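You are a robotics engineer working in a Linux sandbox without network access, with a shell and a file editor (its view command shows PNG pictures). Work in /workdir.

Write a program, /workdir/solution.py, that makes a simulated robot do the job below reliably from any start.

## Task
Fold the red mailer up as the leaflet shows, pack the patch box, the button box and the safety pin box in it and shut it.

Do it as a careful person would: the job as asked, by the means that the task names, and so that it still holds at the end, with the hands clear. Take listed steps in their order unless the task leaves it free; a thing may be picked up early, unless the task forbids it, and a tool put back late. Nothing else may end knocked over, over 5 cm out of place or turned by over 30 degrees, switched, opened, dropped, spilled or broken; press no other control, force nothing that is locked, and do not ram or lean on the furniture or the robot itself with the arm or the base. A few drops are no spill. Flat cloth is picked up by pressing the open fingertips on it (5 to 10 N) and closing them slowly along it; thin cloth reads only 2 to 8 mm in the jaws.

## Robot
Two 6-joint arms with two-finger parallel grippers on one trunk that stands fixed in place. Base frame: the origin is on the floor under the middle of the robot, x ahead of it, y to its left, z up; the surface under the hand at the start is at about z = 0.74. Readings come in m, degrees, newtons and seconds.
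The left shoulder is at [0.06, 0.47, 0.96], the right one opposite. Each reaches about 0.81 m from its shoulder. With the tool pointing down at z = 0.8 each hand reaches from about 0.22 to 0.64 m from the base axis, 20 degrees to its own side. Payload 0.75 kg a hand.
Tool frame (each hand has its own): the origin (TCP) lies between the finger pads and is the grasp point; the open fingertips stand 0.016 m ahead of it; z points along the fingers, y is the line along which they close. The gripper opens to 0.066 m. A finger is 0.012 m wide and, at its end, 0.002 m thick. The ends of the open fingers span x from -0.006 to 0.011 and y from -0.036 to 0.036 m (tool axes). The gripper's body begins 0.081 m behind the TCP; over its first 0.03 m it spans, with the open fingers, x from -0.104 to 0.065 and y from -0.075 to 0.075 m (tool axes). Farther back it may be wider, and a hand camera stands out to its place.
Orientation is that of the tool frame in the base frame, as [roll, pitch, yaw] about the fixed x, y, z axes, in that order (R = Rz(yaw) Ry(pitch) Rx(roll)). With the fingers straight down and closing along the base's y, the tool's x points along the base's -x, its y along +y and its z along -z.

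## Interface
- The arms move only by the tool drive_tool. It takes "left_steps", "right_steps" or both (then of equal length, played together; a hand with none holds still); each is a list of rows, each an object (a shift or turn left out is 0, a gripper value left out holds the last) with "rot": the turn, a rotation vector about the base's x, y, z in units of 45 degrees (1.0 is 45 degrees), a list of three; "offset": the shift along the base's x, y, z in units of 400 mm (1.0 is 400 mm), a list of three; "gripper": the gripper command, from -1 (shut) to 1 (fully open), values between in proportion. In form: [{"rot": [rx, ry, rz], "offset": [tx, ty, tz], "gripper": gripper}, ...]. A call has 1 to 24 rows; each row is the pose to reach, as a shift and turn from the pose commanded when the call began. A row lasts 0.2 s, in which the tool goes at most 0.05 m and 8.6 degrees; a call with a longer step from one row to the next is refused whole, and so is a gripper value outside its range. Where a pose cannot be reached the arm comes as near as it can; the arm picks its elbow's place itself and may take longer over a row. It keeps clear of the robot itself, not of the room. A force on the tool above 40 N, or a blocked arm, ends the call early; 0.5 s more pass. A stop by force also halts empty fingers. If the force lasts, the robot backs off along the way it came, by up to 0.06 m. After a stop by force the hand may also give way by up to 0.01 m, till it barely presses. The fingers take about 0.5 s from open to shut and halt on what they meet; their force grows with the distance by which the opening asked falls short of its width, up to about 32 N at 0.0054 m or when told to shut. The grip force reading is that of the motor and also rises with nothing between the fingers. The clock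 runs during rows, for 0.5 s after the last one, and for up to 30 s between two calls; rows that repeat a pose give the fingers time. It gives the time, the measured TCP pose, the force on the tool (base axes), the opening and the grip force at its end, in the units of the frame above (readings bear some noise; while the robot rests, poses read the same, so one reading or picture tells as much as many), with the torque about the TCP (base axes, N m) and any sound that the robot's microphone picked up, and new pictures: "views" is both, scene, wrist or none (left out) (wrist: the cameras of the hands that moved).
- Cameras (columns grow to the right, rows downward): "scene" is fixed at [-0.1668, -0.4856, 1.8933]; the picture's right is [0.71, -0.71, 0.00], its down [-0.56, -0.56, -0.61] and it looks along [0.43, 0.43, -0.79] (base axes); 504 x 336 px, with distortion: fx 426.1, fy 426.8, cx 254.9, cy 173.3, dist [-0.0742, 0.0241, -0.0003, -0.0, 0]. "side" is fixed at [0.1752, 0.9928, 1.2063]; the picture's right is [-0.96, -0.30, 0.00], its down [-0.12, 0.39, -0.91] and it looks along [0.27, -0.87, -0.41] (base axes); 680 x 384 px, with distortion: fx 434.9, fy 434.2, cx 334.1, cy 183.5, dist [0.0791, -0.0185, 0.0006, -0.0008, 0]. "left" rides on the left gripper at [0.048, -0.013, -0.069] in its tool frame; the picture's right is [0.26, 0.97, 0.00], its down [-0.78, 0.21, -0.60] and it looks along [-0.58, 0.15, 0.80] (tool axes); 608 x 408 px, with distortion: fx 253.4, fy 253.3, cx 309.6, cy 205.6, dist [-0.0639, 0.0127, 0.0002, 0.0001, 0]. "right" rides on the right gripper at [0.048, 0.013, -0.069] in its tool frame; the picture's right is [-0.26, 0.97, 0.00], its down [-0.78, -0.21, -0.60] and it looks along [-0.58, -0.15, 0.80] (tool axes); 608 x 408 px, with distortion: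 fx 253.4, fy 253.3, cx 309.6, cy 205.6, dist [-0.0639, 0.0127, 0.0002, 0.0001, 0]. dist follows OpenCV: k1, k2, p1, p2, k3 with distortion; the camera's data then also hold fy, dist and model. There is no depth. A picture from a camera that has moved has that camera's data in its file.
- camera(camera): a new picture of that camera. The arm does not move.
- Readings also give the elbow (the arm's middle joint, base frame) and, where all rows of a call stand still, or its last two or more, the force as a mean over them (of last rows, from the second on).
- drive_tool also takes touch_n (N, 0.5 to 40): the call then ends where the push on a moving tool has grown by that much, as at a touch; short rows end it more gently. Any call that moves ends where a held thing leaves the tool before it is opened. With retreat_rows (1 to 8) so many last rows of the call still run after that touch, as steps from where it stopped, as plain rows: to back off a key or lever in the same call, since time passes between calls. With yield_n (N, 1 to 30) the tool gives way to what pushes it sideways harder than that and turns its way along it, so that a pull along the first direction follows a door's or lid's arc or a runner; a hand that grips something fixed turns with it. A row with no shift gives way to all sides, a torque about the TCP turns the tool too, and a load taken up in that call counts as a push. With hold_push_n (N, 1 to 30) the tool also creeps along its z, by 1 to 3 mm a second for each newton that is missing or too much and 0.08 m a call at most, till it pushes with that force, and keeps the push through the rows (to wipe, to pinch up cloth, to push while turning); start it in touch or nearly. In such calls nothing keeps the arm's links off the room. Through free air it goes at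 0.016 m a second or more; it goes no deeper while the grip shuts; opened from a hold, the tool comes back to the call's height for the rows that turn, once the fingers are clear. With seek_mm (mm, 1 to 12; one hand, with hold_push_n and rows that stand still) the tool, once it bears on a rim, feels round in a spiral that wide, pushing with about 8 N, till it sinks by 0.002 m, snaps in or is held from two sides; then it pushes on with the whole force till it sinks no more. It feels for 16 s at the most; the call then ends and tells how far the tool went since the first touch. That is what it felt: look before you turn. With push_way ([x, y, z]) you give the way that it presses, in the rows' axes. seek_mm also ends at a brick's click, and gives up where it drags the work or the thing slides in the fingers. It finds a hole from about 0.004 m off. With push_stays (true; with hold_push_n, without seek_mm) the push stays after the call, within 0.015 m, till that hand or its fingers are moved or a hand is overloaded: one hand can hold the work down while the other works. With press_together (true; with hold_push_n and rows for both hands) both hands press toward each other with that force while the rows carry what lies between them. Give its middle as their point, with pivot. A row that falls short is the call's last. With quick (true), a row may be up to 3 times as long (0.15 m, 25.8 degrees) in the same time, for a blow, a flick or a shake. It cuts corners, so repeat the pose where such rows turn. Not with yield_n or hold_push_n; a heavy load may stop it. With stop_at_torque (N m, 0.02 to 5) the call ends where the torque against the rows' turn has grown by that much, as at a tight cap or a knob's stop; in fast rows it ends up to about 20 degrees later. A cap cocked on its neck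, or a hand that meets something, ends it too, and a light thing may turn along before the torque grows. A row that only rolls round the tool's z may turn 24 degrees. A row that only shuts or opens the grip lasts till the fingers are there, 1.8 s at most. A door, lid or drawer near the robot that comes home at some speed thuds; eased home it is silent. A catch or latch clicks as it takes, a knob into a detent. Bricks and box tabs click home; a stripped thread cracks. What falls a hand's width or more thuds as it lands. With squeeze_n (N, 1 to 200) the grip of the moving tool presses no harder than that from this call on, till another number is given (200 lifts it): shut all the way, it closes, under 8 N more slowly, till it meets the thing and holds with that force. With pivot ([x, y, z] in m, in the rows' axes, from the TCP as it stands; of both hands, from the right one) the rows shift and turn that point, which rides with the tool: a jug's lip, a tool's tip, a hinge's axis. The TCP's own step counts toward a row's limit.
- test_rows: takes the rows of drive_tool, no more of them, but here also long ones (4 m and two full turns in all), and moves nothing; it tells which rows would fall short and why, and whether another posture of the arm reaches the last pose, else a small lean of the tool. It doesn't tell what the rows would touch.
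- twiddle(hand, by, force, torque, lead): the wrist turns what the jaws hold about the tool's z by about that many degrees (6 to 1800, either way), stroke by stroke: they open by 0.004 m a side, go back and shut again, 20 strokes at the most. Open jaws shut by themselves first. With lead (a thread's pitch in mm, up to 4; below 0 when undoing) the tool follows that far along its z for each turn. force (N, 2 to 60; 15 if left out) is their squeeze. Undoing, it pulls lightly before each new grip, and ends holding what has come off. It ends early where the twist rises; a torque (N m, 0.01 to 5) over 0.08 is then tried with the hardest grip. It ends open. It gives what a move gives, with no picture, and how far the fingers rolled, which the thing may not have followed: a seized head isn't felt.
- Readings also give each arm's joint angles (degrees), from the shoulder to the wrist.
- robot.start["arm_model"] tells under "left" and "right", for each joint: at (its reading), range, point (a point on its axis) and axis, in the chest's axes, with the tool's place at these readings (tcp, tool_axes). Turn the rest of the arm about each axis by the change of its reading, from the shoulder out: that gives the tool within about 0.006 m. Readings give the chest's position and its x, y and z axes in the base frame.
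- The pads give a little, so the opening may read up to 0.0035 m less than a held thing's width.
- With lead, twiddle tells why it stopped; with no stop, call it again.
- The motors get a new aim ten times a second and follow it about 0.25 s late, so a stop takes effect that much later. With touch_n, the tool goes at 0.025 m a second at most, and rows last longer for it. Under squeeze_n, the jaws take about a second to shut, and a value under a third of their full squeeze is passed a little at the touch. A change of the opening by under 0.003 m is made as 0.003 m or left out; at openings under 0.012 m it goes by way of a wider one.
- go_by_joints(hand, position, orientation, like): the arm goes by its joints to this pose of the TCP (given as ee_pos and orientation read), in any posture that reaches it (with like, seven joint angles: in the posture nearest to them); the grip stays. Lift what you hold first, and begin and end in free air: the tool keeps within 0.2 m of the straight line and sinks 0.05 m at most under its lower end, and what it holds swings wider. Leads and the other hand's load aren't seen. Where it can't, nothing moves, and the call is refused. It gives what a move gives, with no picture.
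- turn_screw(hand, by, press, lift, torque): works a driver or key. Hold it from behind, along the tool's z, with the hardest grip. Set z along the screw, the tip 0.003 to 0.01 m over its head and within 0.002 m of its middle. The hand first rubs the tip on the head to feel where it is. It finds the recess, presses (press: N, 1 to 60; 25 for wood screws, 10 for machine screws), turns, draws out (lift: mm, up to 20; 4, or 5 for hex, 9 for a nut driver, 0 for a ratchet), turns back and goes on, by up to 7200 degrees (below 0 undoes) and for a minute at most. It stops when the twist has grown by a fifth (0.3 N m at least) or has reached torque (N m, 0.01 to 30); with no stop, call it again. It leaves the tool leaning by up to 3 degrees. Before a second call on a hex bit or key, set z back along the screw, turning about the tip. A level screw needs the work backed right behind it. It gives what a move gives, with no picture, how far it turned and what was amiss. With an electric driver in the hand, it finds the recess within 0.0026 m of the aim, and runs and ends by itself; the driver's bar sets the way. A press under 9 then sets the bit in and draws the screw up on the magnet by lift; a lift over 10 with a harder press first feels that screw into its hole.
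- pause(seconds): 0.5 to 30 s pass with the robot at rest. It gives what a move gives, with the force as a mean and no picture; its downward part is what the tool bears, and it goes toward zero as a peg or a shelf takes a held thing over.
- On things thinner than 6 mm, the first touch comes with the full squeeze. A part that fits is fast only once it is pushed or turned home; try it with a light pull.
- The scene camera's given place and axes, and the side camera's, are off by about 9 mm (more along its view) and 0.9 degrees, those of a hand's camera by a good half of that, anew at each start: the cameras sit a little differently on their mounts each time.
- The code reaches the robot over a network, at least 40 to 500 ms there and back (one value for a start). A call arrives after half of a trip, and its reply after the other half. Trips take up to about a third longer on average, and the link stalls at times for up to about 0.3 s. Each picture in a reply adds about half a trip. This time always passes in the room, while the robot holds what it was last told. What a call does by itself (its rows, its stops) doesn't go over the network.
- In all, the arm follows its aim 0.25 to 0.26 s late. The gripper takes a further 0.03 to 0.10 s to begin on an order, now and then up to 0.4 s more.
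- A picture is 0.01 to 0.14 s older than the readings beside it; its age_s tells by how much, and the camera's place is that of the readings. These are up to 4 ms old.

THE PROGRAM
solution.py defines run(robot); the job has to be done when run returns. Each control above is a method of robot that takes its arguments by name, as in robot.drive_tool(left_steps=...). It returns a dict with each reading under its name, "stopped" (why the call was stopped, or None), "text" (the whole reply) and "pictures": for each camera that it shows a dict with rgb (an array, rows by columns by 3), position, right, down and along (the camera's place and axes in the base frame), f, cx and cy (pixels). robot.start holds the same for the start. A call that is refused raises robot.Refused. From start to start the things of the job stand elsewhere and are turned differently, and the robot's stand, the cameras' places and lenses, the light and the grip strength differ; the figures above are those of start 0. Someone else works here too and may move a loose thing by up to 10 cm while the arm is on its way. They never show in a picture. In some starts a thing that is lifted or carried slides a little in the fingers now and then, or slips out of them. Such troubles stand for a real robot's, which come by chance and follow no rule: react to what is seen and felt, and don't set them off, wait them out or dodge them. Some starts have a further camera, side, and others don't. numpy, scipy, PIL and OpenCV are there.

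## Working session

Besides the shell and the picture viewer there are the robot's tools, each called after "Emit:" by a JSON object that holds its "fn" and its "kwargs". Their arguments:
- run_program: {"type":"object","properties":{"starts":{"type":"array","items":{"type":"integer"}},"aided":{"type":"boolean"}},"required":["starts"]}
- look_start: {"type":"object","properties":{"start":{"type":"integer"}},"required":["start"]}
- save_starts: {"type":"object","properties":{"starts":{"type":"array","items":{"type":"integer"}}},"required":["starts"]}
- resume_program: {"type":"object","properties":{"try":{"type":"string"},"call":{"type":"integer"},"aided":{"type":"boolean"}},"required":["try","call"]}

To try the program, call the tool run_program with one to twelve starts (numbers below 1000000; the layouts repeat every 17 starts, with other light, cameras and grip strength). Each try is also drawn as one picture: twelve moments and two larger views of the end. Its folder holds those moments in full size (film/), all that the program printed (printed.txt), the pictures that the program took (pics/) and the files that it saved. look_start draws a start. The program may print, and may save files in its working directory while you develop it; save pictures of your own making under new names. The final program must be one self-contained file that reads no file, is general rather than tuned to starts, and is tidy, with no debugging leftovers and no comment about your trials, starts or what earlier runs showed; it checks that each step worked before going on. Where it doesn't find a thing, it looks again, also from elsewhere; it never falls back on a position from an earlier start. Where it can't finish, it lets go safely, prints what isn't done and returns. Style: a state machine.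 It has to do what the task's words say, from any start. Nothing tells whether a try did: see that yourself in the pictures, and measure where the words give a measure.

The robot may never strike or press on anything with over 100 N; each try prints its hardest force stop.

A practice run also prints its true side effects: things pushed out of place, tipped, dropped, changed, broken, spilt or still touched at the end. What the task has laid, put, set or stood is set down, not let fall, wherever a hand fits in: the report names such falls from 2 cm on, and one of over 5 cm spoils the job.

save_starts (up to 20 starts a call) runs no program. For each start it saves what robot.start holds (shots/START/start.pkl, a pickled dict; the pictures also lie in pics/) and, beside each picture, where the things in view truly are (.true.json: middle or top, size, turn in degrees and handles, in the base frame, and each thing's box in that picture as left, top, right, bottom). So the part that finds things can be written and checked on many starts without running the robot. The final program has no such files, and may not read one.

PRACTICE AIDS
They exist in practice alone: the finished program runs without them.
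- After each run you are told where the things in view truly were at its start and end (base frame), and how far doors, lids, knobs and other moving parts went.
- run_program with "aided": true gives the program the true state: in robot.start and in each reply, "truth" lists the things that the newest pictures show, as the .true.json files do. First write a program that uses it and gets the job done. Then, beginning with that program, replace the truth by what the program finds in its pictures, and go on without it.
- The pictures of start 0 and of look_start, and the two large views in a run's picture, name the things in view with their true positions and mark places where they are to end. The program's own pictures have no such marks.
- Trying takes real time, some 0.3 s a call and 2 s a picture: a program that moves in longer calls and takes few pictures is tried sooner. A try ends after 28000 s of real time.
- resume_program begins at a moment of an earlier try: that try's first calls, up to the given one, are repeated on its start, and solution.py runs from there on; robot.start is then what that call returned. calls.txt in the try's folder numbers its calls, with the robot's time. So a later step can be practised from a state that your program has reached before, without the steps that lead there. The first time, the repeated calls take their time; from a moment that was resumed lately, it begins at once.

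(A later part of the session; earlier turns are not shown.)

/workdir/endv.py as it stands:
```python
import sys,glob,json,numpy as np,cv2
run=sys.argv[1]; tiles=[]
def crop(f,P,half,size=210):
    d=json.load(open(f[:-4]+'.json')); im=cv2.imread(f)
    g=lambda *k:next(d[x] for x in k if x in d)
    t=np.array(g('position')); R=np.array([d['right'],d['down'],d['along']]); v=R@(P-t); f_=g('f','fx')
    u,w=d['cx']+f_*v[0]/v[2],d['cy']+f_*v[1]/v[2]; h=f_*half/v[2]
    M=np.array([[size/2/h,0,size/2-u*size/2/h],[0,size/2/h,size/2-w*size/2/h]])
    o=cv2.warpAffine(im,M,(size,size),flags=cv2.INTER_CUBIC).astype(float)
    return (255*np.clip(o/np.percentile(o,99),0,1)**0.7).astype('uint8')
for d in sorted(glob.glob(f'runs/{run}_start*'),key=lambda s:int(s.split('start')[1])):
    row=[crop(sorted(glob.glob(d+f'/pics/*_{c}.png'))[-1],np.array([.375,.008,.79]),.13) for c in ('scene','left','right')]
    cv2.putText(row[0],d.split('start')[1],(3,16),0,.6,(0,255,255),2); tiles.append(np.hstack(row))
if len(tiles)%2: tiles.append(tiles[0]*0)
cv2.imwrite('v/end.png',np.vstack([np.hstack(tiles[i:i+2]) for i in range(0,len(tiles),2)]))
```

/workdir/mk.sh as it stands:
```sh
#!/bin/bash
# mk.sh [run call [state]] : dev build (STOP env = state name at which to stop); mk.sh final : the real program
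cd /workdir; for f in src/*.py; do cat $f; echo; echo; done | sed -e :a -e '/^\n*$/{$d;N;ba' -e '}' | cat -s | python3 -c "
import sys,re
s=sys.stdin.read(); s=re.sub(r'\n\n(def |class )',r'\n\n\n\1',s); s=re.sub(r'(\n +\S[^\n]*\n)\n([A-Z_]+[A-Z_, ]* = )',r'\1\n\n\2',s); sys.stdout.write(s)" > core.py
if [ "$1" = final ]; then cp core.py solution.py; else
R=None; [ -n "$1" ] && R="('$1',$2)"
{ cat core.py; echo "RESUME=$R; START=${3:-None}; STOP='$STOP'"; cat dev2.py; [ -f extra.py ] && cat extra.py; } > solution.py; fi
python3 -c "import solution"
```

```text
truly, at the end (base frame, m): red mailer middle [0.375, 0.014, 0.741], turned -91.0 degrees; patch box middle [0.38, 0.067, 0.751], turned 0.0 degrees; red mailer inside top [0.379, 0.014, 0.743], turned -91.0 degrees; button box middle [0.378, -0.043, 0.751], turned 1.0 degrees; safety pin box middle [0.377, 0.009, 0.751], turned 0.0 degrees; red mailer left wall top middle [0.376, 0.109, 0.815], turned to 89.4 degrees (shut 90.0, open 0.0); tea towel middle [0.402, 0.651, 0.76], its own corners [[0.445, 0.638, 0.741], [0.481, 0.758, 0.742], [0.404, 0.738, 0.742], [0.287, 0.594, 0.741]], 24% lying open; red mailer left front ear middle [0.344, 0.109, 0.777], turned to 89.5 degrees (shut 90.0, open 0.0); red mailer right wall top middle [0.374, -0.081, 0.814], turned to 90.6 degrees (shut 90.0, open 0.0); red mailer left outer wall middle [0.376, 0.112, 0.778], turned to 89.6 degrees (shut 90.0, open 0.0); red mailer left inner wall middle [0.376, 0.105, 0.779], turned to 90.0 degrees (shut 90.0, open 0.0); red mailer left lid wing middle [0.378, 0.1, 0.785], turned to 90.5 degrees (shut 90.0, open 0.0); red mailer left back ear middle [0.408, 0.108, 0.776], turned to 89.5 degrees (shut 90.0, open 0.0); red mailer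 right front ear middle [0.342, -0.081, 0.777], turned to 89.5 degrees (shut 90.0, open 0.0); red mailer right outer wall middle [0.374, -0.085, 0.778], turned to 89.6 degrees (shut 90.0, open 0.0); red mailer right inner wall middle [0.374, -0.078, 0.778], turned to 88.8 degrees (shut 90.0, open 0.0)
truly, parts that move: red mailer right inner wall turns from 90 (shut) to 0 (open) degrees: 0 at the start, 0 to 110 on the way, 88.8 at the end; red mailer right wall top turns from 90 (shut) to 0 (open) degrees: 0 at the start, -0.3 to 99.1 on the way, 90.6 at the end; red mailer right outer wall turns from 90 (shut) to 0 (open) degrees: -0 at the start, -2.5 to 90.3 on the way, 89.6 at the end; red mailer right back ear turns from 90 (shut) to 0 (open) degrees: 0 at the start, -22.4 to 155 on the way, 89.5 at the end; red mailer front wall turns from 90 (shut) to 0 (open) degrees: 0 at the start, 0 to 149.1 on the way, 89.4 at the end; red mailer right front ear turns from 90 (shut) to 0 (open) degrees: -0 at the start, -30.4 to 154.3 on the way, 89.5 at the end; red mailer back wall turns from 90 (shut) to 0 (open) degrees: -0 at the start, -0 to 90.9 on the way, 90.9 at the end; red mailer right lid wing turns from 90 (shut) to 0 (open) degrees: 0 at the start, -4.1 to 160.5 on the way, 90.5 at the end

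start 84: the program ran to its end; ended at 1693 s after 844 calls; force stops 0; side effects: none; picture: runs/072_start84/film.png
truly, at the start (base frame, m): red mailer middle [0.41, 0.291, 0.741], turned -96.0 degrees; patch box middle [0.433, -0.049, 0.748], turned -113.0 degrees; red mailer inside top [0.414, 0.29, 0.743], turned -96.0 degrees; button box middle [0.328, -0.077, 0.748], turned -107.0 degrees; safety pin box middle [0.535, -0.024, 0.748], turned -91.0 degrees; red mailer right inner wall middle [0.389, 0.078, 0.741], turned to 0.0 degrees (shut 90.0, open 0.0); red mailer front wall middle [0.315, 0.3, 0.741], turned to 0.0 degrees (shut 90.0, open 0.0); red mailer right wall top middle [0.393, 0.117, 0.741], turned to 0.0 degrees (shut 90.0, open 0.0); red mailer right front ear middle [0.304, 0.179, 0.741], turned to -0.0 degrees (shut 90.0, open 0.0); red mailer right outer wall middle [0.397, 0.156, 0.741], turned to -0.0 degrees (shut 90.0, open 0.0); red mailer back wall middle [0.505, 0.281, 0.741], turned to -0.0 degrees (shut 90.0, open 0.0); red mailer left front ear middle [0.328, 0.421, 0.741], turned to -0.0 degrees (shut 90.0, open 0.0); red mailer left outer wall middle [0.424, 0.425, 0.741], turned to -0.0 degrees (shut 90.0, open 0.0); red mailer right back ear middle [0.492, 0.161, 0.741], turned to 0.0 degrees (shut 90.0, open 0.0); red mailer left wall top middle [0.427, 0.465, 0.741], turned to 0.0 degrees (shut 90.0, open 0.0); red mailer left back ear middle [0.516, 0.402, 0.741], turned to 0.0 degrees (shut 90.0, open 0.0)
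truly, at the end (base frame, m): red mailer middle [0.38, 0.011, 0.741], turned -90.0 degrees; patch box middle [0.382, 0.055, 0.751], turned -5.0 degrees; red mailer inside top [0.384, 0.011, 0.743], turned -90.0 degrees; button box middle [0.383, -0.046, 0.751], turned 1.0 degrees; safety pin box middle [0.387, 0.004, 0.751], turned -180.0 degrees; red mailer left wall top middle [0.38, 0.106, 0.815], turned to 89.5 degrees (shut 90.0, open 0.0); red mailer left front ear middle [0.347, 0.106, 0.777], turned to 89.5 degrees (shut 90.0, open 0.0); red mailer right wall top middle [0.381, -0.085, 0.814], turned to 90.9 degrees (shut 90.0, open 0.0); red mailer left outer wall middle [0.38, 0.109, 0.778], turned to 89.6 degrees (shut 90.0, open 0.0); red mailer left inner wall middle [0.38, 0.102, 0.779], turned to 90.0 degrees (shut 90.0, open 0.0); red mailer left lid wing middle [0.381, 0.097, 0.785], turned to 92.5 degrees (shut 90.0, open 0.0); red mailer left back ear middle [0.412, 0.106, 0.776], turned to 89.5 degrees (shut 90.0, open 0.0); red mailer right front ear middle [0.348, -0.085, 0.777], turned to 89.5 degrees (shut 90.0, open 0.0); red mailer right outer wall middle [0.381, -0.088, 0.778], turned to 89.6 degrees (shut 90.0, open 0.0); red mailer right inner wall middle [0.381, -0.081, 0.778], turned to 88.5 degrees (shut 90.0, open 0.0); red mailer right lid wing middle [0.383, -0.076, 0.785], turned to 90.7 degrees (shut 90.0, open 0.0)
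truly, parts that move: red mailer right inner wall turns from 90 (shut) to 0 (open) degrees: 0 at the start, 0 to 103.6 on the way, 88.5 at the end; red mailer front wall turns from 90 (shut) to 0 (open) degrees: 0 at the start, 0 to 149.1 on the way, 89.4 at the end; red mailer right wall top turns from 90 (shut) to 0 (open) degrees: 0 at the start, -0.4 to 97.7 on the way, 90.9 at the end; red mailer right front ear turns from 90 (shut) to 0 (open) degrees: -0 at the start, -30.6 to 151.4 on the way, 89.5 at the end; red mailer right outer wall turns from 90 (shut) to 0 (open) degrees: -0 at the start, -1.4 to 90.3 on the way, 89.6 at the end; red mailer back wall turns from 90 (shut) to 0 (open) degrees: -0 at the start, -0 to 90.8 on the way, 90.8 at the end; red mailer left front ear turns from 90 (shut) to 0 (open) degrees: -0 at the start, -30.6 to 151.1 on the way, 89.5 at the end; red mailer left outer wall turns from 90 (shut) to 0 (open) degrees: -0 at the start, -0.2 to 90 on the way, 89.6 at the end

start 85: the program ran to its end; ended at 1532 s after 804 calls; force stops 0; side effects: none; picture: runs/072_start85/film.png
truly, at the start (base frame, m): red mailer middle [0.361, 0.286, 0.741], turned -74.0 degrees; patch box middle [0.398, -0.048, 0.748], turned -84.0 degrees; red mailer inside top [0.365, 0.287, 0.743], turned -74.0 degrees; button box middle [0.298, -0.054, 0.748], turned -105.0 degrees; safety pin box middle [0.476, -0.035, 0.748], turned -108.0 degrees; red mailer front wall middle [0.27, 0.26, 0.741], turned to 0.0 degrees (shut 90.0, open 0.0); red mailer right inner wall middle [0.42, 0.08, 0.741], turned to 0.0 degrees (shut 90.0, open 0.0); red mailer right front ear middle [0.304, 0.143, 0.741], turned to -0.0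 degrees (shut 90.0, open 0.0); red mailer right outer wall middle [0.398, 0.156, 0.741], turned to -0.0 degrees (shut 90.0, open 0.0); red mailer right wall top middle [0.409, 0.118, 0.741], turned to 0.0 degrees (shut 90.0, open 0.0); red mailer back wall middle [0.453, 0.312, 0.741], turned to -0.0 degrees (shut 90.0, open 0.0); red mailer right back ear middle [0.485, 0.195, 0.741], turned to 0.0 degrees (shut 90.0, open 0.0); red mailer left front ear middle [0.237, 0.377, 0.741], turned to -0.0 degrees (shut 90.0, open 0.0); red mailer left outer wall middle [0.324, 0.416, 0.741], turned to -0.0 degrees (shut 90.0, open 0.0); red mailer left back ear middle [0.418, 0.428, 0.741], turned to 0.0 degrees (shut 90.0, open 0.0); red mailer left wall top middle [0.313, 0.454, 0.741], turned to 0.0 degrees (shut 90.0, open 0.0)
truly, at the end (base frame, m): red mailer middle [0.374, 0.007, 0.741], turned -90.0 degrees; patch box middle [0.378, 0.054, 0.751], turned -5.0 degrees; red mailer inside top [0.378, 0.007, 0.743], turned -90.0 degrees; button box middle [0.377, -0.05, 0.751], turned 3.0 degrees; safety pin box middle [0.38, 0.001, 0.751], turned 1.0 degrees; red mailer left wall top middle [0.373, 0.102, 0.815], turned to 89.9 degrees (shut 90.0, open 0.0); red mailer right wall top middle [0.374, -0.089, 0.815], turned to 89.4 degrees (shut 90.0, open 0.0); red mailer left front ear middle [0.34, 0.102, 0.777], turned to 89.5 degrees (shut 90.0, open 0.0); red mailer left outer wall middle [0.373, 0.105, 0.778], turned to 89.6 degrees (shut 90.0, open 0.0); red mailer left inner wall middle [0.373, 0.098, 0.779], turned to 89.5 degrees (shut 90.0, open 0.0); red mailer left lid wing middle [0.375, 0.093, 0.785], turned to 90.8 degrees (shut 90.0, open 0.0);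 red mailer left back ear middle [0.405, 0.102, 0.776], turned to 89.5 degrees (shut 90.0, open 0.0); red mailer right front ear middle [0.341, -0.089, 0.777], turned to 89.5 degrees (shut 90.0, open 0.0); red mailer right outer wall middle [0.374, -0.092, 0.778], turned to 89.6 degrees (shut 90.0, open 0.0); red mailer right inner wall middle [0.374, -0.085, 0.779], turned to 90.1 degrees (shut 90.0, open 0.0); red mailer right lid wing middle [0.376, -0.08, 0.785], turned to 90.2 degrees (shut 90.0, open 0.0)
truly, parts that move: red mailer front wall turns from 90 (shut) to 0 (open) degrees: 0 at the start, 0 to 149.6 on the way, 89.4 at the end; red mailer right inner wall turns from 90 (shut) to 0 (open) degrees: 0 at the start, 0 to 107.3 on the way, 90.1 at the end; red mailer right front ear turns from 90 (shut) to 0 (open) degrees: -0 at the start, -32.6 to 151.1 on the way, 89.5 at the end; red mailer right outer wall turns from 90 (shut) to 0 (open) degrees: -0 at the start, -2.2 to 90.3 on the way, 89.6 at the end; red mailer right wall top turns from 90 (shut) to 0 (open) degrees: 0 at the start, -0.2 to 97.3 on the way, 89.4 at the end; red mailer back wall turns from 90 (shut) to 0 (open) degrees: -0 at the start, -0 to 90.9 on the way, 90.9 at the end; red mailer right back ear turns from 90 (shut) to 0 (open) degrees: 0 at the start, -25.4 to 155.6 on the way, 89.5 at the end; red mailer left front ear turns from 90 (shut) to 0 (open) degrees: -0 at the start, -32.6 to 151.2 on the way, 89.5 at the end

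start 86: the program ran to its end; ended at 1450 s after 795 calls; force stops 0; side effects: none; picture: runs/072_start86/film.png
truly, at the start (base frame, m): red mailer middle [0.37, 0.355, 0.741], turned -79.0 degrees; patch box middle [0.386, -0.039, 0.748], turned -107.0 degrees; red mailer inside top [0.374, 0.356, 0.743], turned -79.0 degrees; button box middle [0.296, -0.005, 0.748], turned -90.0 degrees; safety pin box middle [0.494, 0.028, 0.748], turned -81.0 degrees; red mailer right inner wall middle [0.411, 0.145, 0.741], turned to 0.0 degrees (shut 90.0, open 0.0); red mailer left outer wall middle [0.344, 0.487, 0.741], turned to -0.0 degrees (shut 90.0, open 0.0); red mailer back wall middle [0.464, 0.373, 0.741], turned to -0.0 degrees (shut 90.0, open 0.0); red mailer right front ear middle [0.301, 0.218, 0.741], turned to -0.0 degrees (shut 90.0, open 0.0); red mailer right wall top middle [0.404, 0.183, 0.741], turned to 0.0 degrees (shut 90.0, open 0.0); red mailer left back ear middle [0.439, 0.492, 0.741], turned to 0.0 degrees (shut 90.0, open 0.0); red mailer front wall middle [0.277, 0.337, 0.741], turned to 0.0 degrees (shut 90.0, open 0.0); red mailer left front ear middle [0.255, 0.456, 0.741], turned to -0.0 degrees (shut 90.0, open 0.0); red mailer left wall top middle [0.337, 0.527, 0.741], turned to 0.0 degrees (shut 90.0, open 0.0); red mailer right outer wall middle [0.396, 0.222, 0.741], turned to -0.0 degrees (shut 90.0, open 0.0); red mailer left inner wall middle [0.329, 0.565, 0.741], turned to 0.0 degrees (shut 90.0, open 0.0)
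truly, at the end (base frame, m): red mailer middle [0.371, -0.002, 0.741], turned -91.0 degrees; patch box middle [0.534, -0.2, 0.748], turned 0.0 degrees; red mailer inside top [0.375, -0.002, 0.743], turned -91.0 degrees; button box middle [0.501, -0.269, 0.748], turned 0.0 degrees; safety pin box middle [0.273, -0.268, 0.748], turned -90.0 degrees; red mailer right lid wing middle [0.436, -0.117, 0.871], turned to -1.0 degrees (shut 90.0, open 0.0); red mailer left lid wing middle [0.44, 0.111, 0.871], turned to -0.6 degrees (shut 90.0, open 0.0); red mailer right wall top middle [0.369, -0.097, 0.815], turned to 90.2 degrees (shut 90.0, open 0.0); red mailer left wall top middle [0.372, 0.093, 0.815], turned to 90.4 degrees (shut 90.0, open 0.0); red mailer right front ear middle [0.336, -0.096, 0.777], turned to 89.5 degrees (shut 90.0, open 0.0); red mailer right outer wall middle [0.369, -0.1, 0.778], turned to 89.6 degrees (shut 90.0, open 0.0); red mailer right inner wall middle [0.369, -0.093, 0.779], turned to 89.2 degrees (shut 90.0, open 0.0); red mailer left front ear middle [0.339, 0.094, 0.777], turned to 89.5 degrees (shut 90.0, open 0.0); red mailer left outer wall middle [0.372, 0.097, 0.778], turned to 89.6 degrees (shut 90.0, open 0.0); red mailer right back ear middle [0.402, -0.097, 0.777], turned to 89.5 degrees (shut 90.0, open 0.0); red mailer left inner wall middle [0.372, 0.09, 0.779], turned to 89.1 degrees (shut 90.0, open 0.0)
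truly, parts that move: red mailer right inner wall turns from 90 (shut) to 0 (open) degrees: 0 at the start, 0 to 109.5 on the way, 89.2 at the end; red mailer left outer wall turns from 90 (shut) to 0 (open) degrees: -0 at the start, -0.2 to 90.3 on the way, 89.6 at the end; red mailer back wall turns from 90 (shut) to 0 (open) degrees: -0 at the start, -0 to 89.4 on the way, 89.4 at the end; red mailer right front ear turns from 90 (shut) to 0 (open) degrees: -0 at the start, -29.7 to 156.3 on the way, 89.5 at the end; red mailer right wall top turns from 90 (shut) to 0 (open) degrees: 0 at the start, -0.2 to 98.5 on the way, 90.2 at the end; red mailer left back ear turns from 90 (shut) to 0 (open) degrees: 0 at the start, -18.3 to 153.4 on the way, 90 at the end; red mailer front wall turns from 90 (shut) to 0 (open) degrees: 0 at the start, 0 to 148.9 on the way, 89.6 at the end; red mailer left front ear turns from 90 (shut) to 0 (open) degrees: -0 at the start, -29.7 to 149.4 on the way, 89.5 at the end
Gave up: could not lock the left wall. Not done: lock the left wall, press the right wall home, pack the patch box, stow the patch box, pack the button box, stow the button box, pack the safety pin box, tidy the row of boxes, fold the tuck flap, fold the right wing, fold the left wing, see that the lid is open, shut the lid.

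start 87: the program ran to its end; ended at 1331 s after 763 calls; force stops 0; side effects: none; picture: runs/072_start87/film.png
truly, at the start (base frame, m): red mailer middle [0.365, 0.25, 0.741], turned -100.0 degrees; patch box middle [0.378, -0.131, 0.748], turned -88.0 degrees; red mailer inside top [0.369, 0.249, 0.743], turned -100.0 degrees; button box middle [0.292, -0.106, 0.748], turned -94.0 degrees; safety pin box middle [0.457, -0.097, 0.748], turned -84.0 degrees; red mailer right inner wall middle [0.326, 0.04, 0.741], turned to 0.0 degrees (shut 90.0, open 0.0); red mailer front wall middle [0.271, 0.267, 0.741], turned to 0.0 degrees (shut 90.0, open 0.0); red mailer back wall middle [0.459, 0.233, 0.741], turned to -0.0 degrees (shut 90.0, open 0.0); red mailer right wall top middle [0.333, 0.078, 0.741], turned to 0.0 degrees (shut 90.0, open 0.0); red mailer left outer wall middle [0.389, 0.383, 0.741], turned to -0.0 degrees (shut 90.0, open 0.0); red mailer left front ear middle [0.294, 0.386, 0.741], turned to -0.0 degrees (shut 90.0, open 0.0); red mailer right outer wall middle [0.341, 0.117, 0.741], turned to -0.0 degrees (shut 90.0, open 0.0); red mailer left back ear middle [0.479, 0.353, 0.741], turned to 0.0 degrees (shut 90.0, open 0.0); red mailer right front ear middle [0.25, 0.148, 0.741], turned to -0.0 degrees (shut 90.0, open 0.0); red mailer left wall top middle [0.396, 0.422, 0.741], turned to 0.0 degrees (shut 90.0, open 0.0); red mailer right back ear middle [0.436, 0.114, 0.741], turned to 0.0 degrees (shut 90.0, open 0.0)
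truly, at the end (base frame, m): red mailer middle [0.376, 0.006, 0.741], turned -88.0 degrees; patch box middle [0.379, 0.057, 0.751], turned 1.0 degrees; red mailer inside top [0.38, 0.006, 0.743], turned -88.0 degrees; button box middle [0.382, -0.051, 0.751], turned 2.0 degrees; safety pin box middle [0.384, 0.001, 0.751], turned 2.0 degrees; red mailer left wall top middle [0.373, 0.101, 0.815], turned to 90.2 degrees (shut 90.0, open 0.0); tea towel middle [0.402, 0.651, 0.76], its own corners [[0.445, 0.638, 0.741], [0.481, 0.758, 0.742], [0.404, 0.738, 0.742], [0.287, 0.594, 0.741]], 24% lying open; red mailer right wall top middle [0.378, -0.089, 0.814], turned to 90.9 degrees (shut 90.0, open 0.0); red mailer left front ear middle [0.34, 0.1, 0.777], turned to 89.5 degrees (shut 90.0, open 0.0); red mailer left outer wall middle [0.373, 0.104, 0.778], turned to 89.6 degrees (shut 90.0, open 0.0); red mailer left lid wing middle [0.375, 0.093, 0.785], turned to 90.3 degrees (shut 90.0, open 0.0); red mailer left inner wall middle [0.373, 0.097, 0.779], turned to 89.2 degrees (shut 90.0, open 0.0); red mailer right front ear middle [0.345, -0.09, 0.777], turned to 89.6 degrees (shut 90.0, open 0.0); red mailer left back ear middle [0.405, 0.102, 0.776], turned to 89.5 degrees (shut 90.0, open 0.0); red mailer right outer wall middle [0.378, -0.093, 0.778], turned to 89.6 degrees (shut 90.0, open 0.0); red mailer right inner wall middle [0.378, -0.086, 0.778], turned to 88.5 degrees (shut 90.0, open 0.0)
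truly, parts that move: red mailer right inner wall turns from 90 (shut) to 0 (open) degrees: 0 at the start, 0 to 107.6 on the way, 88.5 at the end; red mailer front wall turns from 90 (shut) to 0 (open) degrees: 0 at the start, 0 to 146.5 on the way, 89.4 at the end; red mailer back wall turns from 90 (shut) to 0 (open) degrees: -0 at the start, -0 to 91 on the way, 91 at the end; red mailer right wall top turns from 90 (shut) to 0 (open) degrees: 0 at the start, -0.2 to 98.8 on the way, 90.9 at the end; red mailer left outer wall turns from 90 (shut) to 0 (open) degrees: -0 at the start, -0.4 to 90.3 on the way, 89.6 at the end; red mailer left front ear turns from 90 (shut) to 0 (open) degrees: -0 at the start, -23.5 to 150 on the way, 89.5 at the end; red mailer right outer wall turns from 90 (shut) to 0 (open) degrees: -0 at the start, -1.8 to 90.1 on the way, 89.6 at the end; red mailer left back ear turns from 90 (shut) to 0 (open) degrees: 0 at the start, -21.5 to 154.4 on the way, 89.5 at the end
```

```bash
cd /workdir; python3 endv.py 072; cat dev2.py; cat lab.py | head -80; sed -n '470,640p' runs/072_start86/calls.txt | awk '{printf "%s:%s:%s ", $1,$2,substr($4,1,2)}'
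```

```text
# appended to the real program in dev builds: logging, truth comparison, checkpoints
import sys; sys.path.insert(0,'/workdir')
import lab, pickle, time
NAMES={'front':'front wall','back':'back wall','lid':'lid','tuck':'tuck flap'}
for _s,_w in (('l','left'),('r','right')):
    NAMES.update({_s+'fe':_w+' front ear',_s+'be':_w+' back ear',_s+'w':_w+' lid wing',_s+'o':_w+' outer wall',_s+'t':_w+' wall top',_s+'i':_w+' inner wall'})
def exact_place(T):
    m=T['red mailer']; pl=Place(m['centre'][0],m['centre'][1],m['yaw']+90); U=[(0,0)]; V=[m['centre'][:2]]
    for n,u in (('front wall',(-59,0)),('back wall',(59,0)),('left outer wall',(0,98.3)),('right outer wall',(0,-98.3))):
        if n in T: U.append(u); V.append(T[n]['pivot'][:2])
    U=A(U)/1000; V=A(V); f=least_squares(lambda x:np.append((U@rz(x[2])[:2,:2].T+x[:2]-V).ravel(),(x[2]-pl.yaw)*.001),[pl.x,pl.y,pl.yaw]); return Place(*f.x)
_fs,_fm=fit_shape,fit_mailer; LAST=[None]
def fit_shape(*a): LAST[0]=_fs(*a); return LAST[0]
def fit_mailer(*a):
    r=_fm(*a); x,sp,hit=LAST[0]; return r|dict(hits=int(hit.sum()),sought=len(hit),vague=max(sp[0],sp[1],sp[2]/500))
class Dev(Job):
    def true(self):
        P=self.rig.robot; return {k:P.ALL[n]['now'] for k,n in NAMES.items() if n in P.ALL}
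    def perr(self):
        T=self.rig.robot.ALL
        if 'red mailer' not in T: return '(%.3f %.3f %.0f)'%(self.place.x,self.place.y,self.place.yaw)
        e=exact_place(T); return '(%.3f %.3f %.0f) err %.1f %.1f %.1f'%(e.x,e.y,e.yaw,*e.local(self.place.t)[:2],self.place.yaw-e.yaw)+(' tilt%d'%T['red mailer']['tilt'] if T['red mailer']['tilt'] else '')
    def survey(self,*arms,**g):
        P=self.rig.robot; before=(self.place,dict(self.angles)); look=self.rig.look; got=[]
        self.rig.look=lambda *e:(got.append(look(*e)),got[-1])[1]
        try: best=super().survey(*arms,**g)
        except Unseen:
            print('   [%d] UNSEEN'%P.n); pickle.dump(dict(n=P.n,views=[dict(v.__dict__,rgb=v.rgb.astype('uint8')) for v in got[0]],place=before[0].__dict__,angles=before[1],guess=g,true=self.true(),T=dict(P.ALL)),open('sv_%04d.pkl'%P.n,'wb')); raise
        finally: del self.rig.look
        t=self.true(); ks=[k for k in self.angles if k in g or (k in('front','back','lid') and abs(self.angles[k])>3) or abs(t.get(k,self.angles[k])-self.angles[k])>5]
        print('   [%d] survey %s h%d/%d v%.1f '%(P.n,self.perr(),best['hits'],best['sought'],best['vague']*1000)+' '.join('%s=%.0f%s'%(k,self.angles[k],'/%.0f'%t[k] if k in t else '') for k in ks))
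        pickle.dump(dict(n=P.n,views=[dict(v.__dict__,rgb=v.rgb.astype('uint8')) for v in got[0]],place=before[0].__dict__,angles=before[1],guess=g,true=t,T=dict(P.ALL)),open('sv_%04d.pkl'%P.n,'wb'))
        return best
    def pinches(self,arm,a,b):
        ok=super().pinches(arm,a,b); print('   [%d] width %.1f%s'%(self.rig.robot.n,arm.width*1000,'' if ok else ' !!')); return ok
    def take_sights(self,c):
        ok=super().take_sights(c); print('   sights',[len(e.sights) for e in (self.scene,*self.rig.arms)],'fingers',[len(a.finger_fits) for a in self.rig.arms],'miss %.2f'%MISS[-1] if MISS else '',self.place and self.perr(),self.left.offsets,self.right.offsets); return ok
    def boxes(self):
        T=self.rig.robot.ALL; out=[]
        for b in self.cartons:
            if b.centre is None: continue
            s='%s (%.3f %.3f %.0f)'%(b.name[:3],*b.centre[:2],wrap(b.yaw,180))
            if b.name in T: t=T[b.name]; s+=' err %s'%np.append((b.centre-t['centre'])*1e3,wrap(b.yaw-t['yaw'],180)).round()+(' tilt%d'%t['tilt'] if t.get('tilt') else '')
            out.append(s)
        return '; '.join(out)
    def attempt(self,state):
        name=state.name; P=self.rig.robot
        if name=='look at the mailer': super().attempt(state); return
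        i=[s[0] for s in self.states()].index(name)
        if STOP and name==STOP: raise Trouble('dev stop')
        print('[%d] t=%.0f #%d %s'%(P.n,P.time,i,name)); lab.save2(self,P.n,i)
        ok=super().attempt(state)
        if 'box' in name: print('   ',self.boxes())
        if not ok: print('   FAILED',name,' '.join('%s=%.0f'%kv for kv in self.true().items() if abs(kv[1])>3))
        return ok
MISS=[]; _cal=calibrate
def calibrate(*a):
    r=_cal(*a); MISS.append(r[1]); return r
def recal(job):
    if job.places:
        job.places,m=calibrate((job.scene,*job.rig.arms),job.places); print('recal %.2f'%m)
        for a in job.rig.arms: a.goal=a.tip(a.aim)
_settle=Rig.settle; SET=[]
def _s(self,arm):
    log=[]; mv=self.move
    def note(): log.append(dict(n=self.robot.n,side=arm.side,e=arm.tip()[0]-arm.goal[0],q=arm.q.copy(),aim=arm.solve(*arm.goal,arm.aim),way=arm.way.copy(),trim=arm.trim.copy(),cmd=arm.inverse(*arm.command,arm.q),load=arm.loads(arm.q)))
    self.move=lambda *a,**k:(mv(*a,**k),note()); note()
    try: _settle(self,arm)
    finally: del self.move
    SET.append(log); pickle.dump(SET,open('settle.pkl','wb'))
    if np.linalg.norm(log[-1]['e'])>.0025: print('   [%d] unsettled'%self.robot.n,log[-1]['e']*1e3)
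Rig.settle=_s
def body(P):
    PROXY.append(P)
    if RESUME:
        job,i=lab.load2(*RESUME,P,globals()); job.holds={k:(globals()[v[0]],v[1][-2::-1]) if isinstance(v[0],str) else v for k,v in job.holds.items()}; [a.__dict__.setdefault('clicks',2*(job.angles[a.side[0]+'i']>80)) for a in job.rig.arms]; job.__dict__.setdefault('misses',0); [b.__dict__.setdefault('on_card',b.centre is not None and b.centre[2]>.7495) for b in job.cartons]; job.work(i if START is None else START)
    else: Dev(P).work()
def run(robot): lab.main(robot,body)
_fit=Carton.fit; PROXY=[]
def _cfit(self,views,centre,yaw,held=False):
    ok=_fit(self,views,centre,yaw,held)
    if PROXY:
        P=PROXY[0]; pickle.dump(dict(views=[dict(v.__dict__,rgb=v.rgb.astype('uint8')) for v in views],name=self.name,centre=centre,yaw=yaw,held=held,ok=ok,T=P.ALL.get(self.name)),open('bx_%04d_%s.pkl'%(P.n,self.name[:3]),'wb'))
        if not ok: print('   [%d] no fit %s'%(P.n,self.name))
    return ok
Carton.fit=_cfit
"dev harness: logging robot proxy, truth, checkpoints"
import pickle, contextlib, glob, time, traceback, numpy as np
np.set_printoptions(precision=1,suppress=True,linewidth=170)
DRY=False
class Proxy:
    def __init__(s,robot,n0=0):
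        s._r=robot; s.start=robot.start; s.Refused=robot.Refused; s.n=n0; s.log=[]; s.T={}; s.ALL={}; s.time=0; s.note('start',{},robot.start)
    def note(s,name,kw,r):
        if r.get('truth'): s.T={t['name'].replace('red mailer ',''):t for t in r['truth']}; s.ALL.update(s.T)
        s.time=r.get('time_s',s.time)
        s.log.append(dict(n=s.n,name=name,kw=kw,r={k:v for k,v in r.items() if k!='pictures'}))
        if r.get('stopped'): print('   [%d] stopped:'%s.n,r['stopped'][:140])
        for l in r.get('text','').split('\n'):
            if 'short by' in l or 'sound' in l or 'heard' in l: print('   [%d]'%s.n,l[:200])
    def __getattr__(s,name):
        if name.startswith('_'): raise AttributeError(name)
        def f(**kw):
            s.n+=1; r=getattr(s._r,name)(**kw); s.note(name,kw,r); return r
        return f
    def angles(s,tag=''):
        m=s.T.get('red mailer',{})
        print('[%d]'%s.n,tag,m.get('centre'),m.get('yaw',-90)+90,m.get('tilt'),{short(k):v['now'] for k,v in s.T.items() if abs(v.get('now',0))>0.9})
def short(k):
    k=k.replace(' wall','').replace('lid wing','wing'); w=k.split()
    return k if len(w)==1 else ''.join(x[0] for x in w)
def save(job,name):
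    rig=getattr(job,'rig',job); r=rig.robot; rig.robot=None
    import copy
    pickle.dump((r.n,freeze(job)),open(f'ck_{name}.pkl','wb')); rig.robot=r; print('CHECKPOINT',name,'call',r.n)
def freeze(o,memo=None):
    memo={} if memo is None else memo
    if id(o) in memo: return memo[id(o)]
    if type(o).__name__=='function': return {'__fn':o.__name__}
    if isinstance(o,dict): return {k:freeze(v,memo) for k,v in o.items()}
    if isinstance(o,(list,tuple)): return type(o)(freeze(v,memo) for v in o)
    if hasattr(o,'__dict__') and not callable(o):
        d=memo[id(o)]={'__cls':type(o).__name__}; d.update({k:freeze(v,memo) for k,v in o.__dict__.items()}); return d
    return o
def thaw(o,G,memo=None):
    memo={} if memo is None else memo
    if id(o) in memo: return memo[id(o)]
    if isinstance(o,dict):
        if '__fn' in o: return G[o['__fn']]
        if '__cls' in o:
            x=memo[id(o)]=object.__new__(G[o['__cls']]); x.__dict__.update({k:thaw(v,G,memo) for k,v in o.items() if k!='__cls'}); return x
        return {k:thaw(v,G,memo) for k,v in o.items()}
    if isinstance(o,(list,tuple)): return type(o)(thaw(v,G,memo) for v in o)
    return o
def load(run,name,P,G):
    n,o=pickle.load(open(glob.glob(f'/workdir/runs/{run}/ck_{name}.pkl')[0],'rb')); job=thaw(o,G); rig=getattr(job,'rig',job); rig.robot=P
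    for a in rig.arms:
        if not hasattr(a,'push'): a.push=np.zeros(3)
    if P is not None: P.n=n
    return job
def main(robot,body):
    with open('out.txt','w',buffering=1) as f, contextlib.redirect_stdout(f):
        P=Proxy(robot); t=time.time()
        try: body(P)
        except Exception: traceback.print_exc(file=f)
        finally: pickle.dump(P.log,open('log.pkl','wb')); print('real time %.0f s'%(time.time()-t))
def save2(job,n,i):
    if DRY: return
    r=job.rig.robot; job.rig.robot=None
    try: pickle.dump((i,freeze(job)),open('ck_%04d.pkl'%n,'wb'))
    finally: job.rig.robot=r
def load2(run,n,P,G):
    i,o=pickle.load(open(rd(run)+'/ck_%04d.pkl'%n,'rb')); job=thaw(o,G); job.rig.robot=P; P.n=n
    return job,i
def rd(spec):
    "run folder from '48' or '48.3'"
    r,_,s=str(spec).partition('.'); return glob.glob('/workdir/runs/%03d_start%s'%(int(r),s or '*'))[0]
470:899.0:pa 471:902.6:dr 472:906.3:dr 473:909.9:go 474:911.4:dr 475:912.5:pa 476:912.6:ca 477:912.7:ca 478:912.9:ca 479:917.5:go 480:920.4:dr 481:921.6:dr 482:923.8:dr 483:925.6:go 484:927.0:dr 485:931.6:dr 486:936.3:dr 487:938.0:dr 488:939.7:dr 489:942.4:dr 490:943.4:pa 491:943.5:ca 492:943.7:ca 493:947.3:go 494:949.2:dr 495:950.4:dr 496:951.6:dr 497:953.8:dr 498:956.4:dr 499:958.0:dr 500:959.2:dr 501:960.5:dr 502:961.7:dr 503:964.1:dr 504:967.0:dr 505:970.7:go 506:972.5:dr 507:973.6:pa 508:973.7:ca 509:973.9:ca 510:980.2:dr 511:981.7:go 512:983.3:dr 513:984.1:go 514:985.0:go 515:986.1:pa 516:986.2:ca 517:986.3:ca 518:986.5:ca 519:991.2:pa 520:991.4:ca 521:991.5:ca 522:991.7:ca 523:998.0:pa 524:998.1:ca 525:998.3:ca 526:998.4:ca 527:1003.7:go 528:1006.5:dr 529:1007.7:dr 530:1008.9:dr 531:1010.1:dr 532:1012.4:dr 533:1014.9:go 534:1017.2:dr 535:1018.8:dr 536:1020.4:dr 537:1022.0:dr 538:1023.6:dr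 539:1025.4:dr 540:1027.0:dr 541:1028.7:dr 542:1030.4:dr 543:1032.2:dr 544:1033.8:dr 545:1035.4:dr 546:1037.0:dr 547:1039.7:dr 548:1040.8:pa 549:1040.8:ca 550:1041.0:ca 551:1044.9:go 552:1046.7:dr 553:1047.9:dr 554:1049.1:dr 555:1050.3:dr 556:1052.5:dr 557:1055.1:dr 558:1056.8:dr 559:1058.0:dr 560:1059.2:dr 561:1061.6:dr 562:1064.5:dr 563:1068.1:go 564:1070.1:dr 565:1071.2:pa 566:1071.4:ca 567:1071.5:ca 568:1076.8:dr 569:1078.2:go 570:1079.6:dr 571:1080.5:go 572:1081.3:go 573:1082.4:pa 574:1082.5:ca 575:1082.7:ca 576:1082.8:ca 577:1088.0:pa 578:1088.1:ca 579:1088.2:ca 580:1088.4:ca 581:1093.4:pa 582:1093.5:ca 583:1093.7:ca 584:1093.8:ca 585:1098.7:go 586:1101.5:dr 587:1102.7:dr 588:1103.9:dr 589:1106.1:dr 590:1108.7:go 591:1110.9:dr 592:1112.5:dr 593:1114.1:dr 594:1116.2:dr 595:1117.8:dr 596:1119.7:dr 597:1121.3:dr 598:1122.9:dr 599:1124.5:dr 600:1126.3:dr 601:1127.9:dr 602:1129.5:dr 603:1131.1:dr 604:1133.8:dr 605:1134.9:pa 606:1135.0:ca 607:1135.1:ca 608:1138.9:go 609:1140.7:dr 610:1142.9:dr 611:1145.5:dr 612:1147.1:dr 613:1148.4:dr 614:1150.8:dr 615:1153.7:dr 616:1157.3:go 617:1158.8:dr 618:1159.9:pa 619:1160.0:ca 620:1160.1:ca 621:1165.1:dr 622:1166.6:go 623:1168.0:dr 624:1168.9:go 625:1169.7:go 626:1170.8:pa 627:1170.9:ca 628:1171.1:ca 629:1171.2:ca 630:1177.1:pa 631:1177.2:ca 632:1177.3:ca 633:1177.5:ca 634:1182.6:pa 635:1182.7:ca 636:1182.8:ca 637:1183.0:ca 638:1187.3:go 639:1190.2:dr 640:1191.4:dr 
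```

View /workdir/v/end.png

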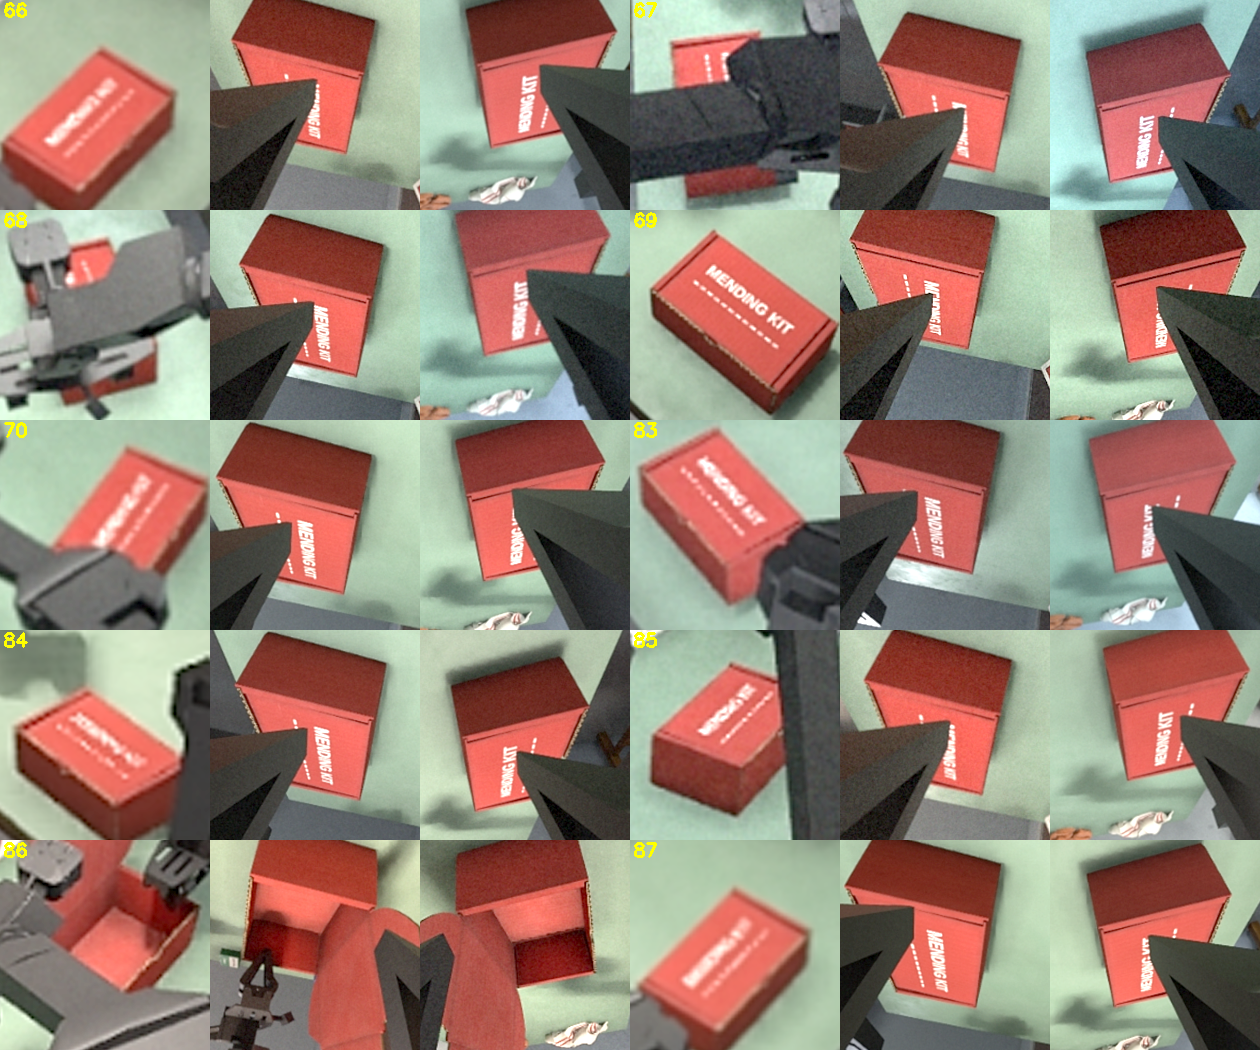

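```bash
cd /workdir && ./mk.sh && tail -75 runs/072_start69/calls.txt | awk '{printf "%s:%s:%s ", $1,$2,substr($4,1,2)}'; echo; echo; tail -45 runs/072_start68/calls.txt | awk '{printf "%s:%s:%s ", $1,$2,substr($4,1,2)}'; echo; grep -h "heard" runs/070_*/out.txt | cut -c1-100 | head -60; grep -B3 -A3 heard runs/070_start12/out.txt | cut -c1-150
```

```text
806:1365.7:dr 807:1366.9:dr 808:1368.1:dr 809:1369.3:dr 810:1371.7:dr 811:1373.3:go 812:1375.9:go 813:1379.1:dr 814:1383.7:dr 815:1386.3:pa 816:1388.9:dr 817:1391.1:dr 818:1393.2:go 819:1394.8:dr 820:1395.9:pa 821:1396.0:ca 822:1396.1:ca 823:1398.3:pa 824:1398.4:ca 825:1398.5:ca 826:1400.5:go 827:1402.3:dr 828:1406.9:dr 829:1409.5:pa 830:1413.3:dr 831:1415.2:go 832:1416.3:pa 833:1416.4:ca 834:1416.5:ca 835:1421.8:dr 836:1425.5:go 837:1426.9:dr 838:1430.5:go 839:1433.8:dr 840:1435.0:dr 841:1436.2:dr 842:1438.6:dr 843:1439.6:pa 844:1439.7:ca 845:1439.8:ca 846:1441.9:go 847:1443.7:dr 848:1448.3:dr 849:1450.9:pa 850:1454.7:dr 851:1456.7:go 852:1457.7:pa 853:1457.8:ca 854:1458.0:ca 855:1463.3:dr 856:1467.0:go 857:1468.4:dr 858:1469.5:pa 859:1469.7:ca 860:1469.8:ca 861:1469.9:ca 862:1472.3:go 863:1474.1:dr 864:1475.9:dr 865:1479.5:dr 866:1484.5:dr 867:1489.3:dr 868:1497.9:pa 869:1499.5:dr 870:1501.3:dr 871:1502.8:go 872:1505.4:dr 873:1507.3:go 874:1508.6:go 875:1509.7:pa 876:1509.8:ca 877:1509.9:ca 878:1510.0:ca 879:1513.3:go 880:1515.4:go 

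679:1221.6:dr 680:1222.8:dr 681:1224.0:dr 682:1225.2:dr 683:1227.6:dr 684:1228.7:pa 685:1228.8:ca 686:1229.0:ca 687:1231.0:go 688:1232.8:dr 689:1237.4:dr 690:1240.0:pa 691:1243.8:dr 692:1245.8:go 693:1246.9:pa 694:1247.0:ca 695:1247.1:ca 696:1253.1:dr 697:1256.8:go 698:1258.4:dr 699:1259.5:pa 700:1259.6:ca 701:1259.7:ca 702:1259.9:ca 703:1262.2:go 704:1264.0:dr 705:1265.2:dr 706:1266.4:dr 707:1268.2:dr 708:1271.8:dr 709:1277.2:dr 710:1282.0:dr 711:1290.6:pa 712:1292.2:dr 713:1294.0:dr 714:1295.5:go 715:1298.1:dr 716:1300.0:go 717:1301.3:go 718:1302.4:pa 719:1302.5:ca 720:1302.6:ca 721:1302.8:ca 722:1306.7:go 723:1308.8:go 
   [417] heard: click, click
   [478] heard: click, click
   [399] heard: click, click
   [457] heard: click, click
   [400] heard: click, click
   [466] heard: click, click
   [420] heard: click, click
   [479] heard: click, click
   [438] heard: click, click
   [495] heard: click, click
   [403] heard: click, click
   [461] heard: click, click
   [392] heard: click, click
   [453] heard: click, click
   [392] heard: click, click
   [450] heard: click, click
   [410] heard: click, click
   [470] heard: click, click
   [396] heard: click, click
   [456] heard: click, click
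   [405] heard: click, click
   [462] heard: click, click
[403] t=858 #19 roll the right wall
   [409] survey (0.375 0.013 0) err 1.5 1.6 0.4 h294/527 v1.0 front=85/86 back=88/89 lid=-10/-11
   [415] width 8.3
   [417] heard: click, click
   [421] survey (0.375 0.015 1) err 0.0 1.3 -0.0 h318/496 v1.1 front=85/88 back=88/89 lid=-11/-11 ro=90/90 rt=79/80 ri=100/99
[421] t=896 #20 lock the right wall
   [432] survey (0.375 0.015 1) err 1.1 2.2 0.1 h369/587 v0.9 front=89/88 back=88/89 lid=-10/-11 rt=79/90 ri=100/89
--
   [464] survey (0.374 0.012 0) err 0.6 0.6 0.2 h495/812 v0.6 front=89/88 back=88/89 lid=-11/-11 lo=47/47 li=2/1
[464] t=984 #22 roll the left wall
   [476] width 8.3
   [478] heard: click, click
   [482] survey (0.374 0.010 1) err -0.3 0.1 -0.4 h323/423 v0.9 front=90/89 back=89/89 lid=-11/-11 lo=90/90 lt=81/80 li=101/99
[482] t=1022 #23 lock the left wall
   [496] survey (0.374 0.010 1) err 0.4 -1.4 0.2 h429/643 v1.0 front=90/89 back=89/89 lid=-11/-11 lt=81/91 li=101/89
```

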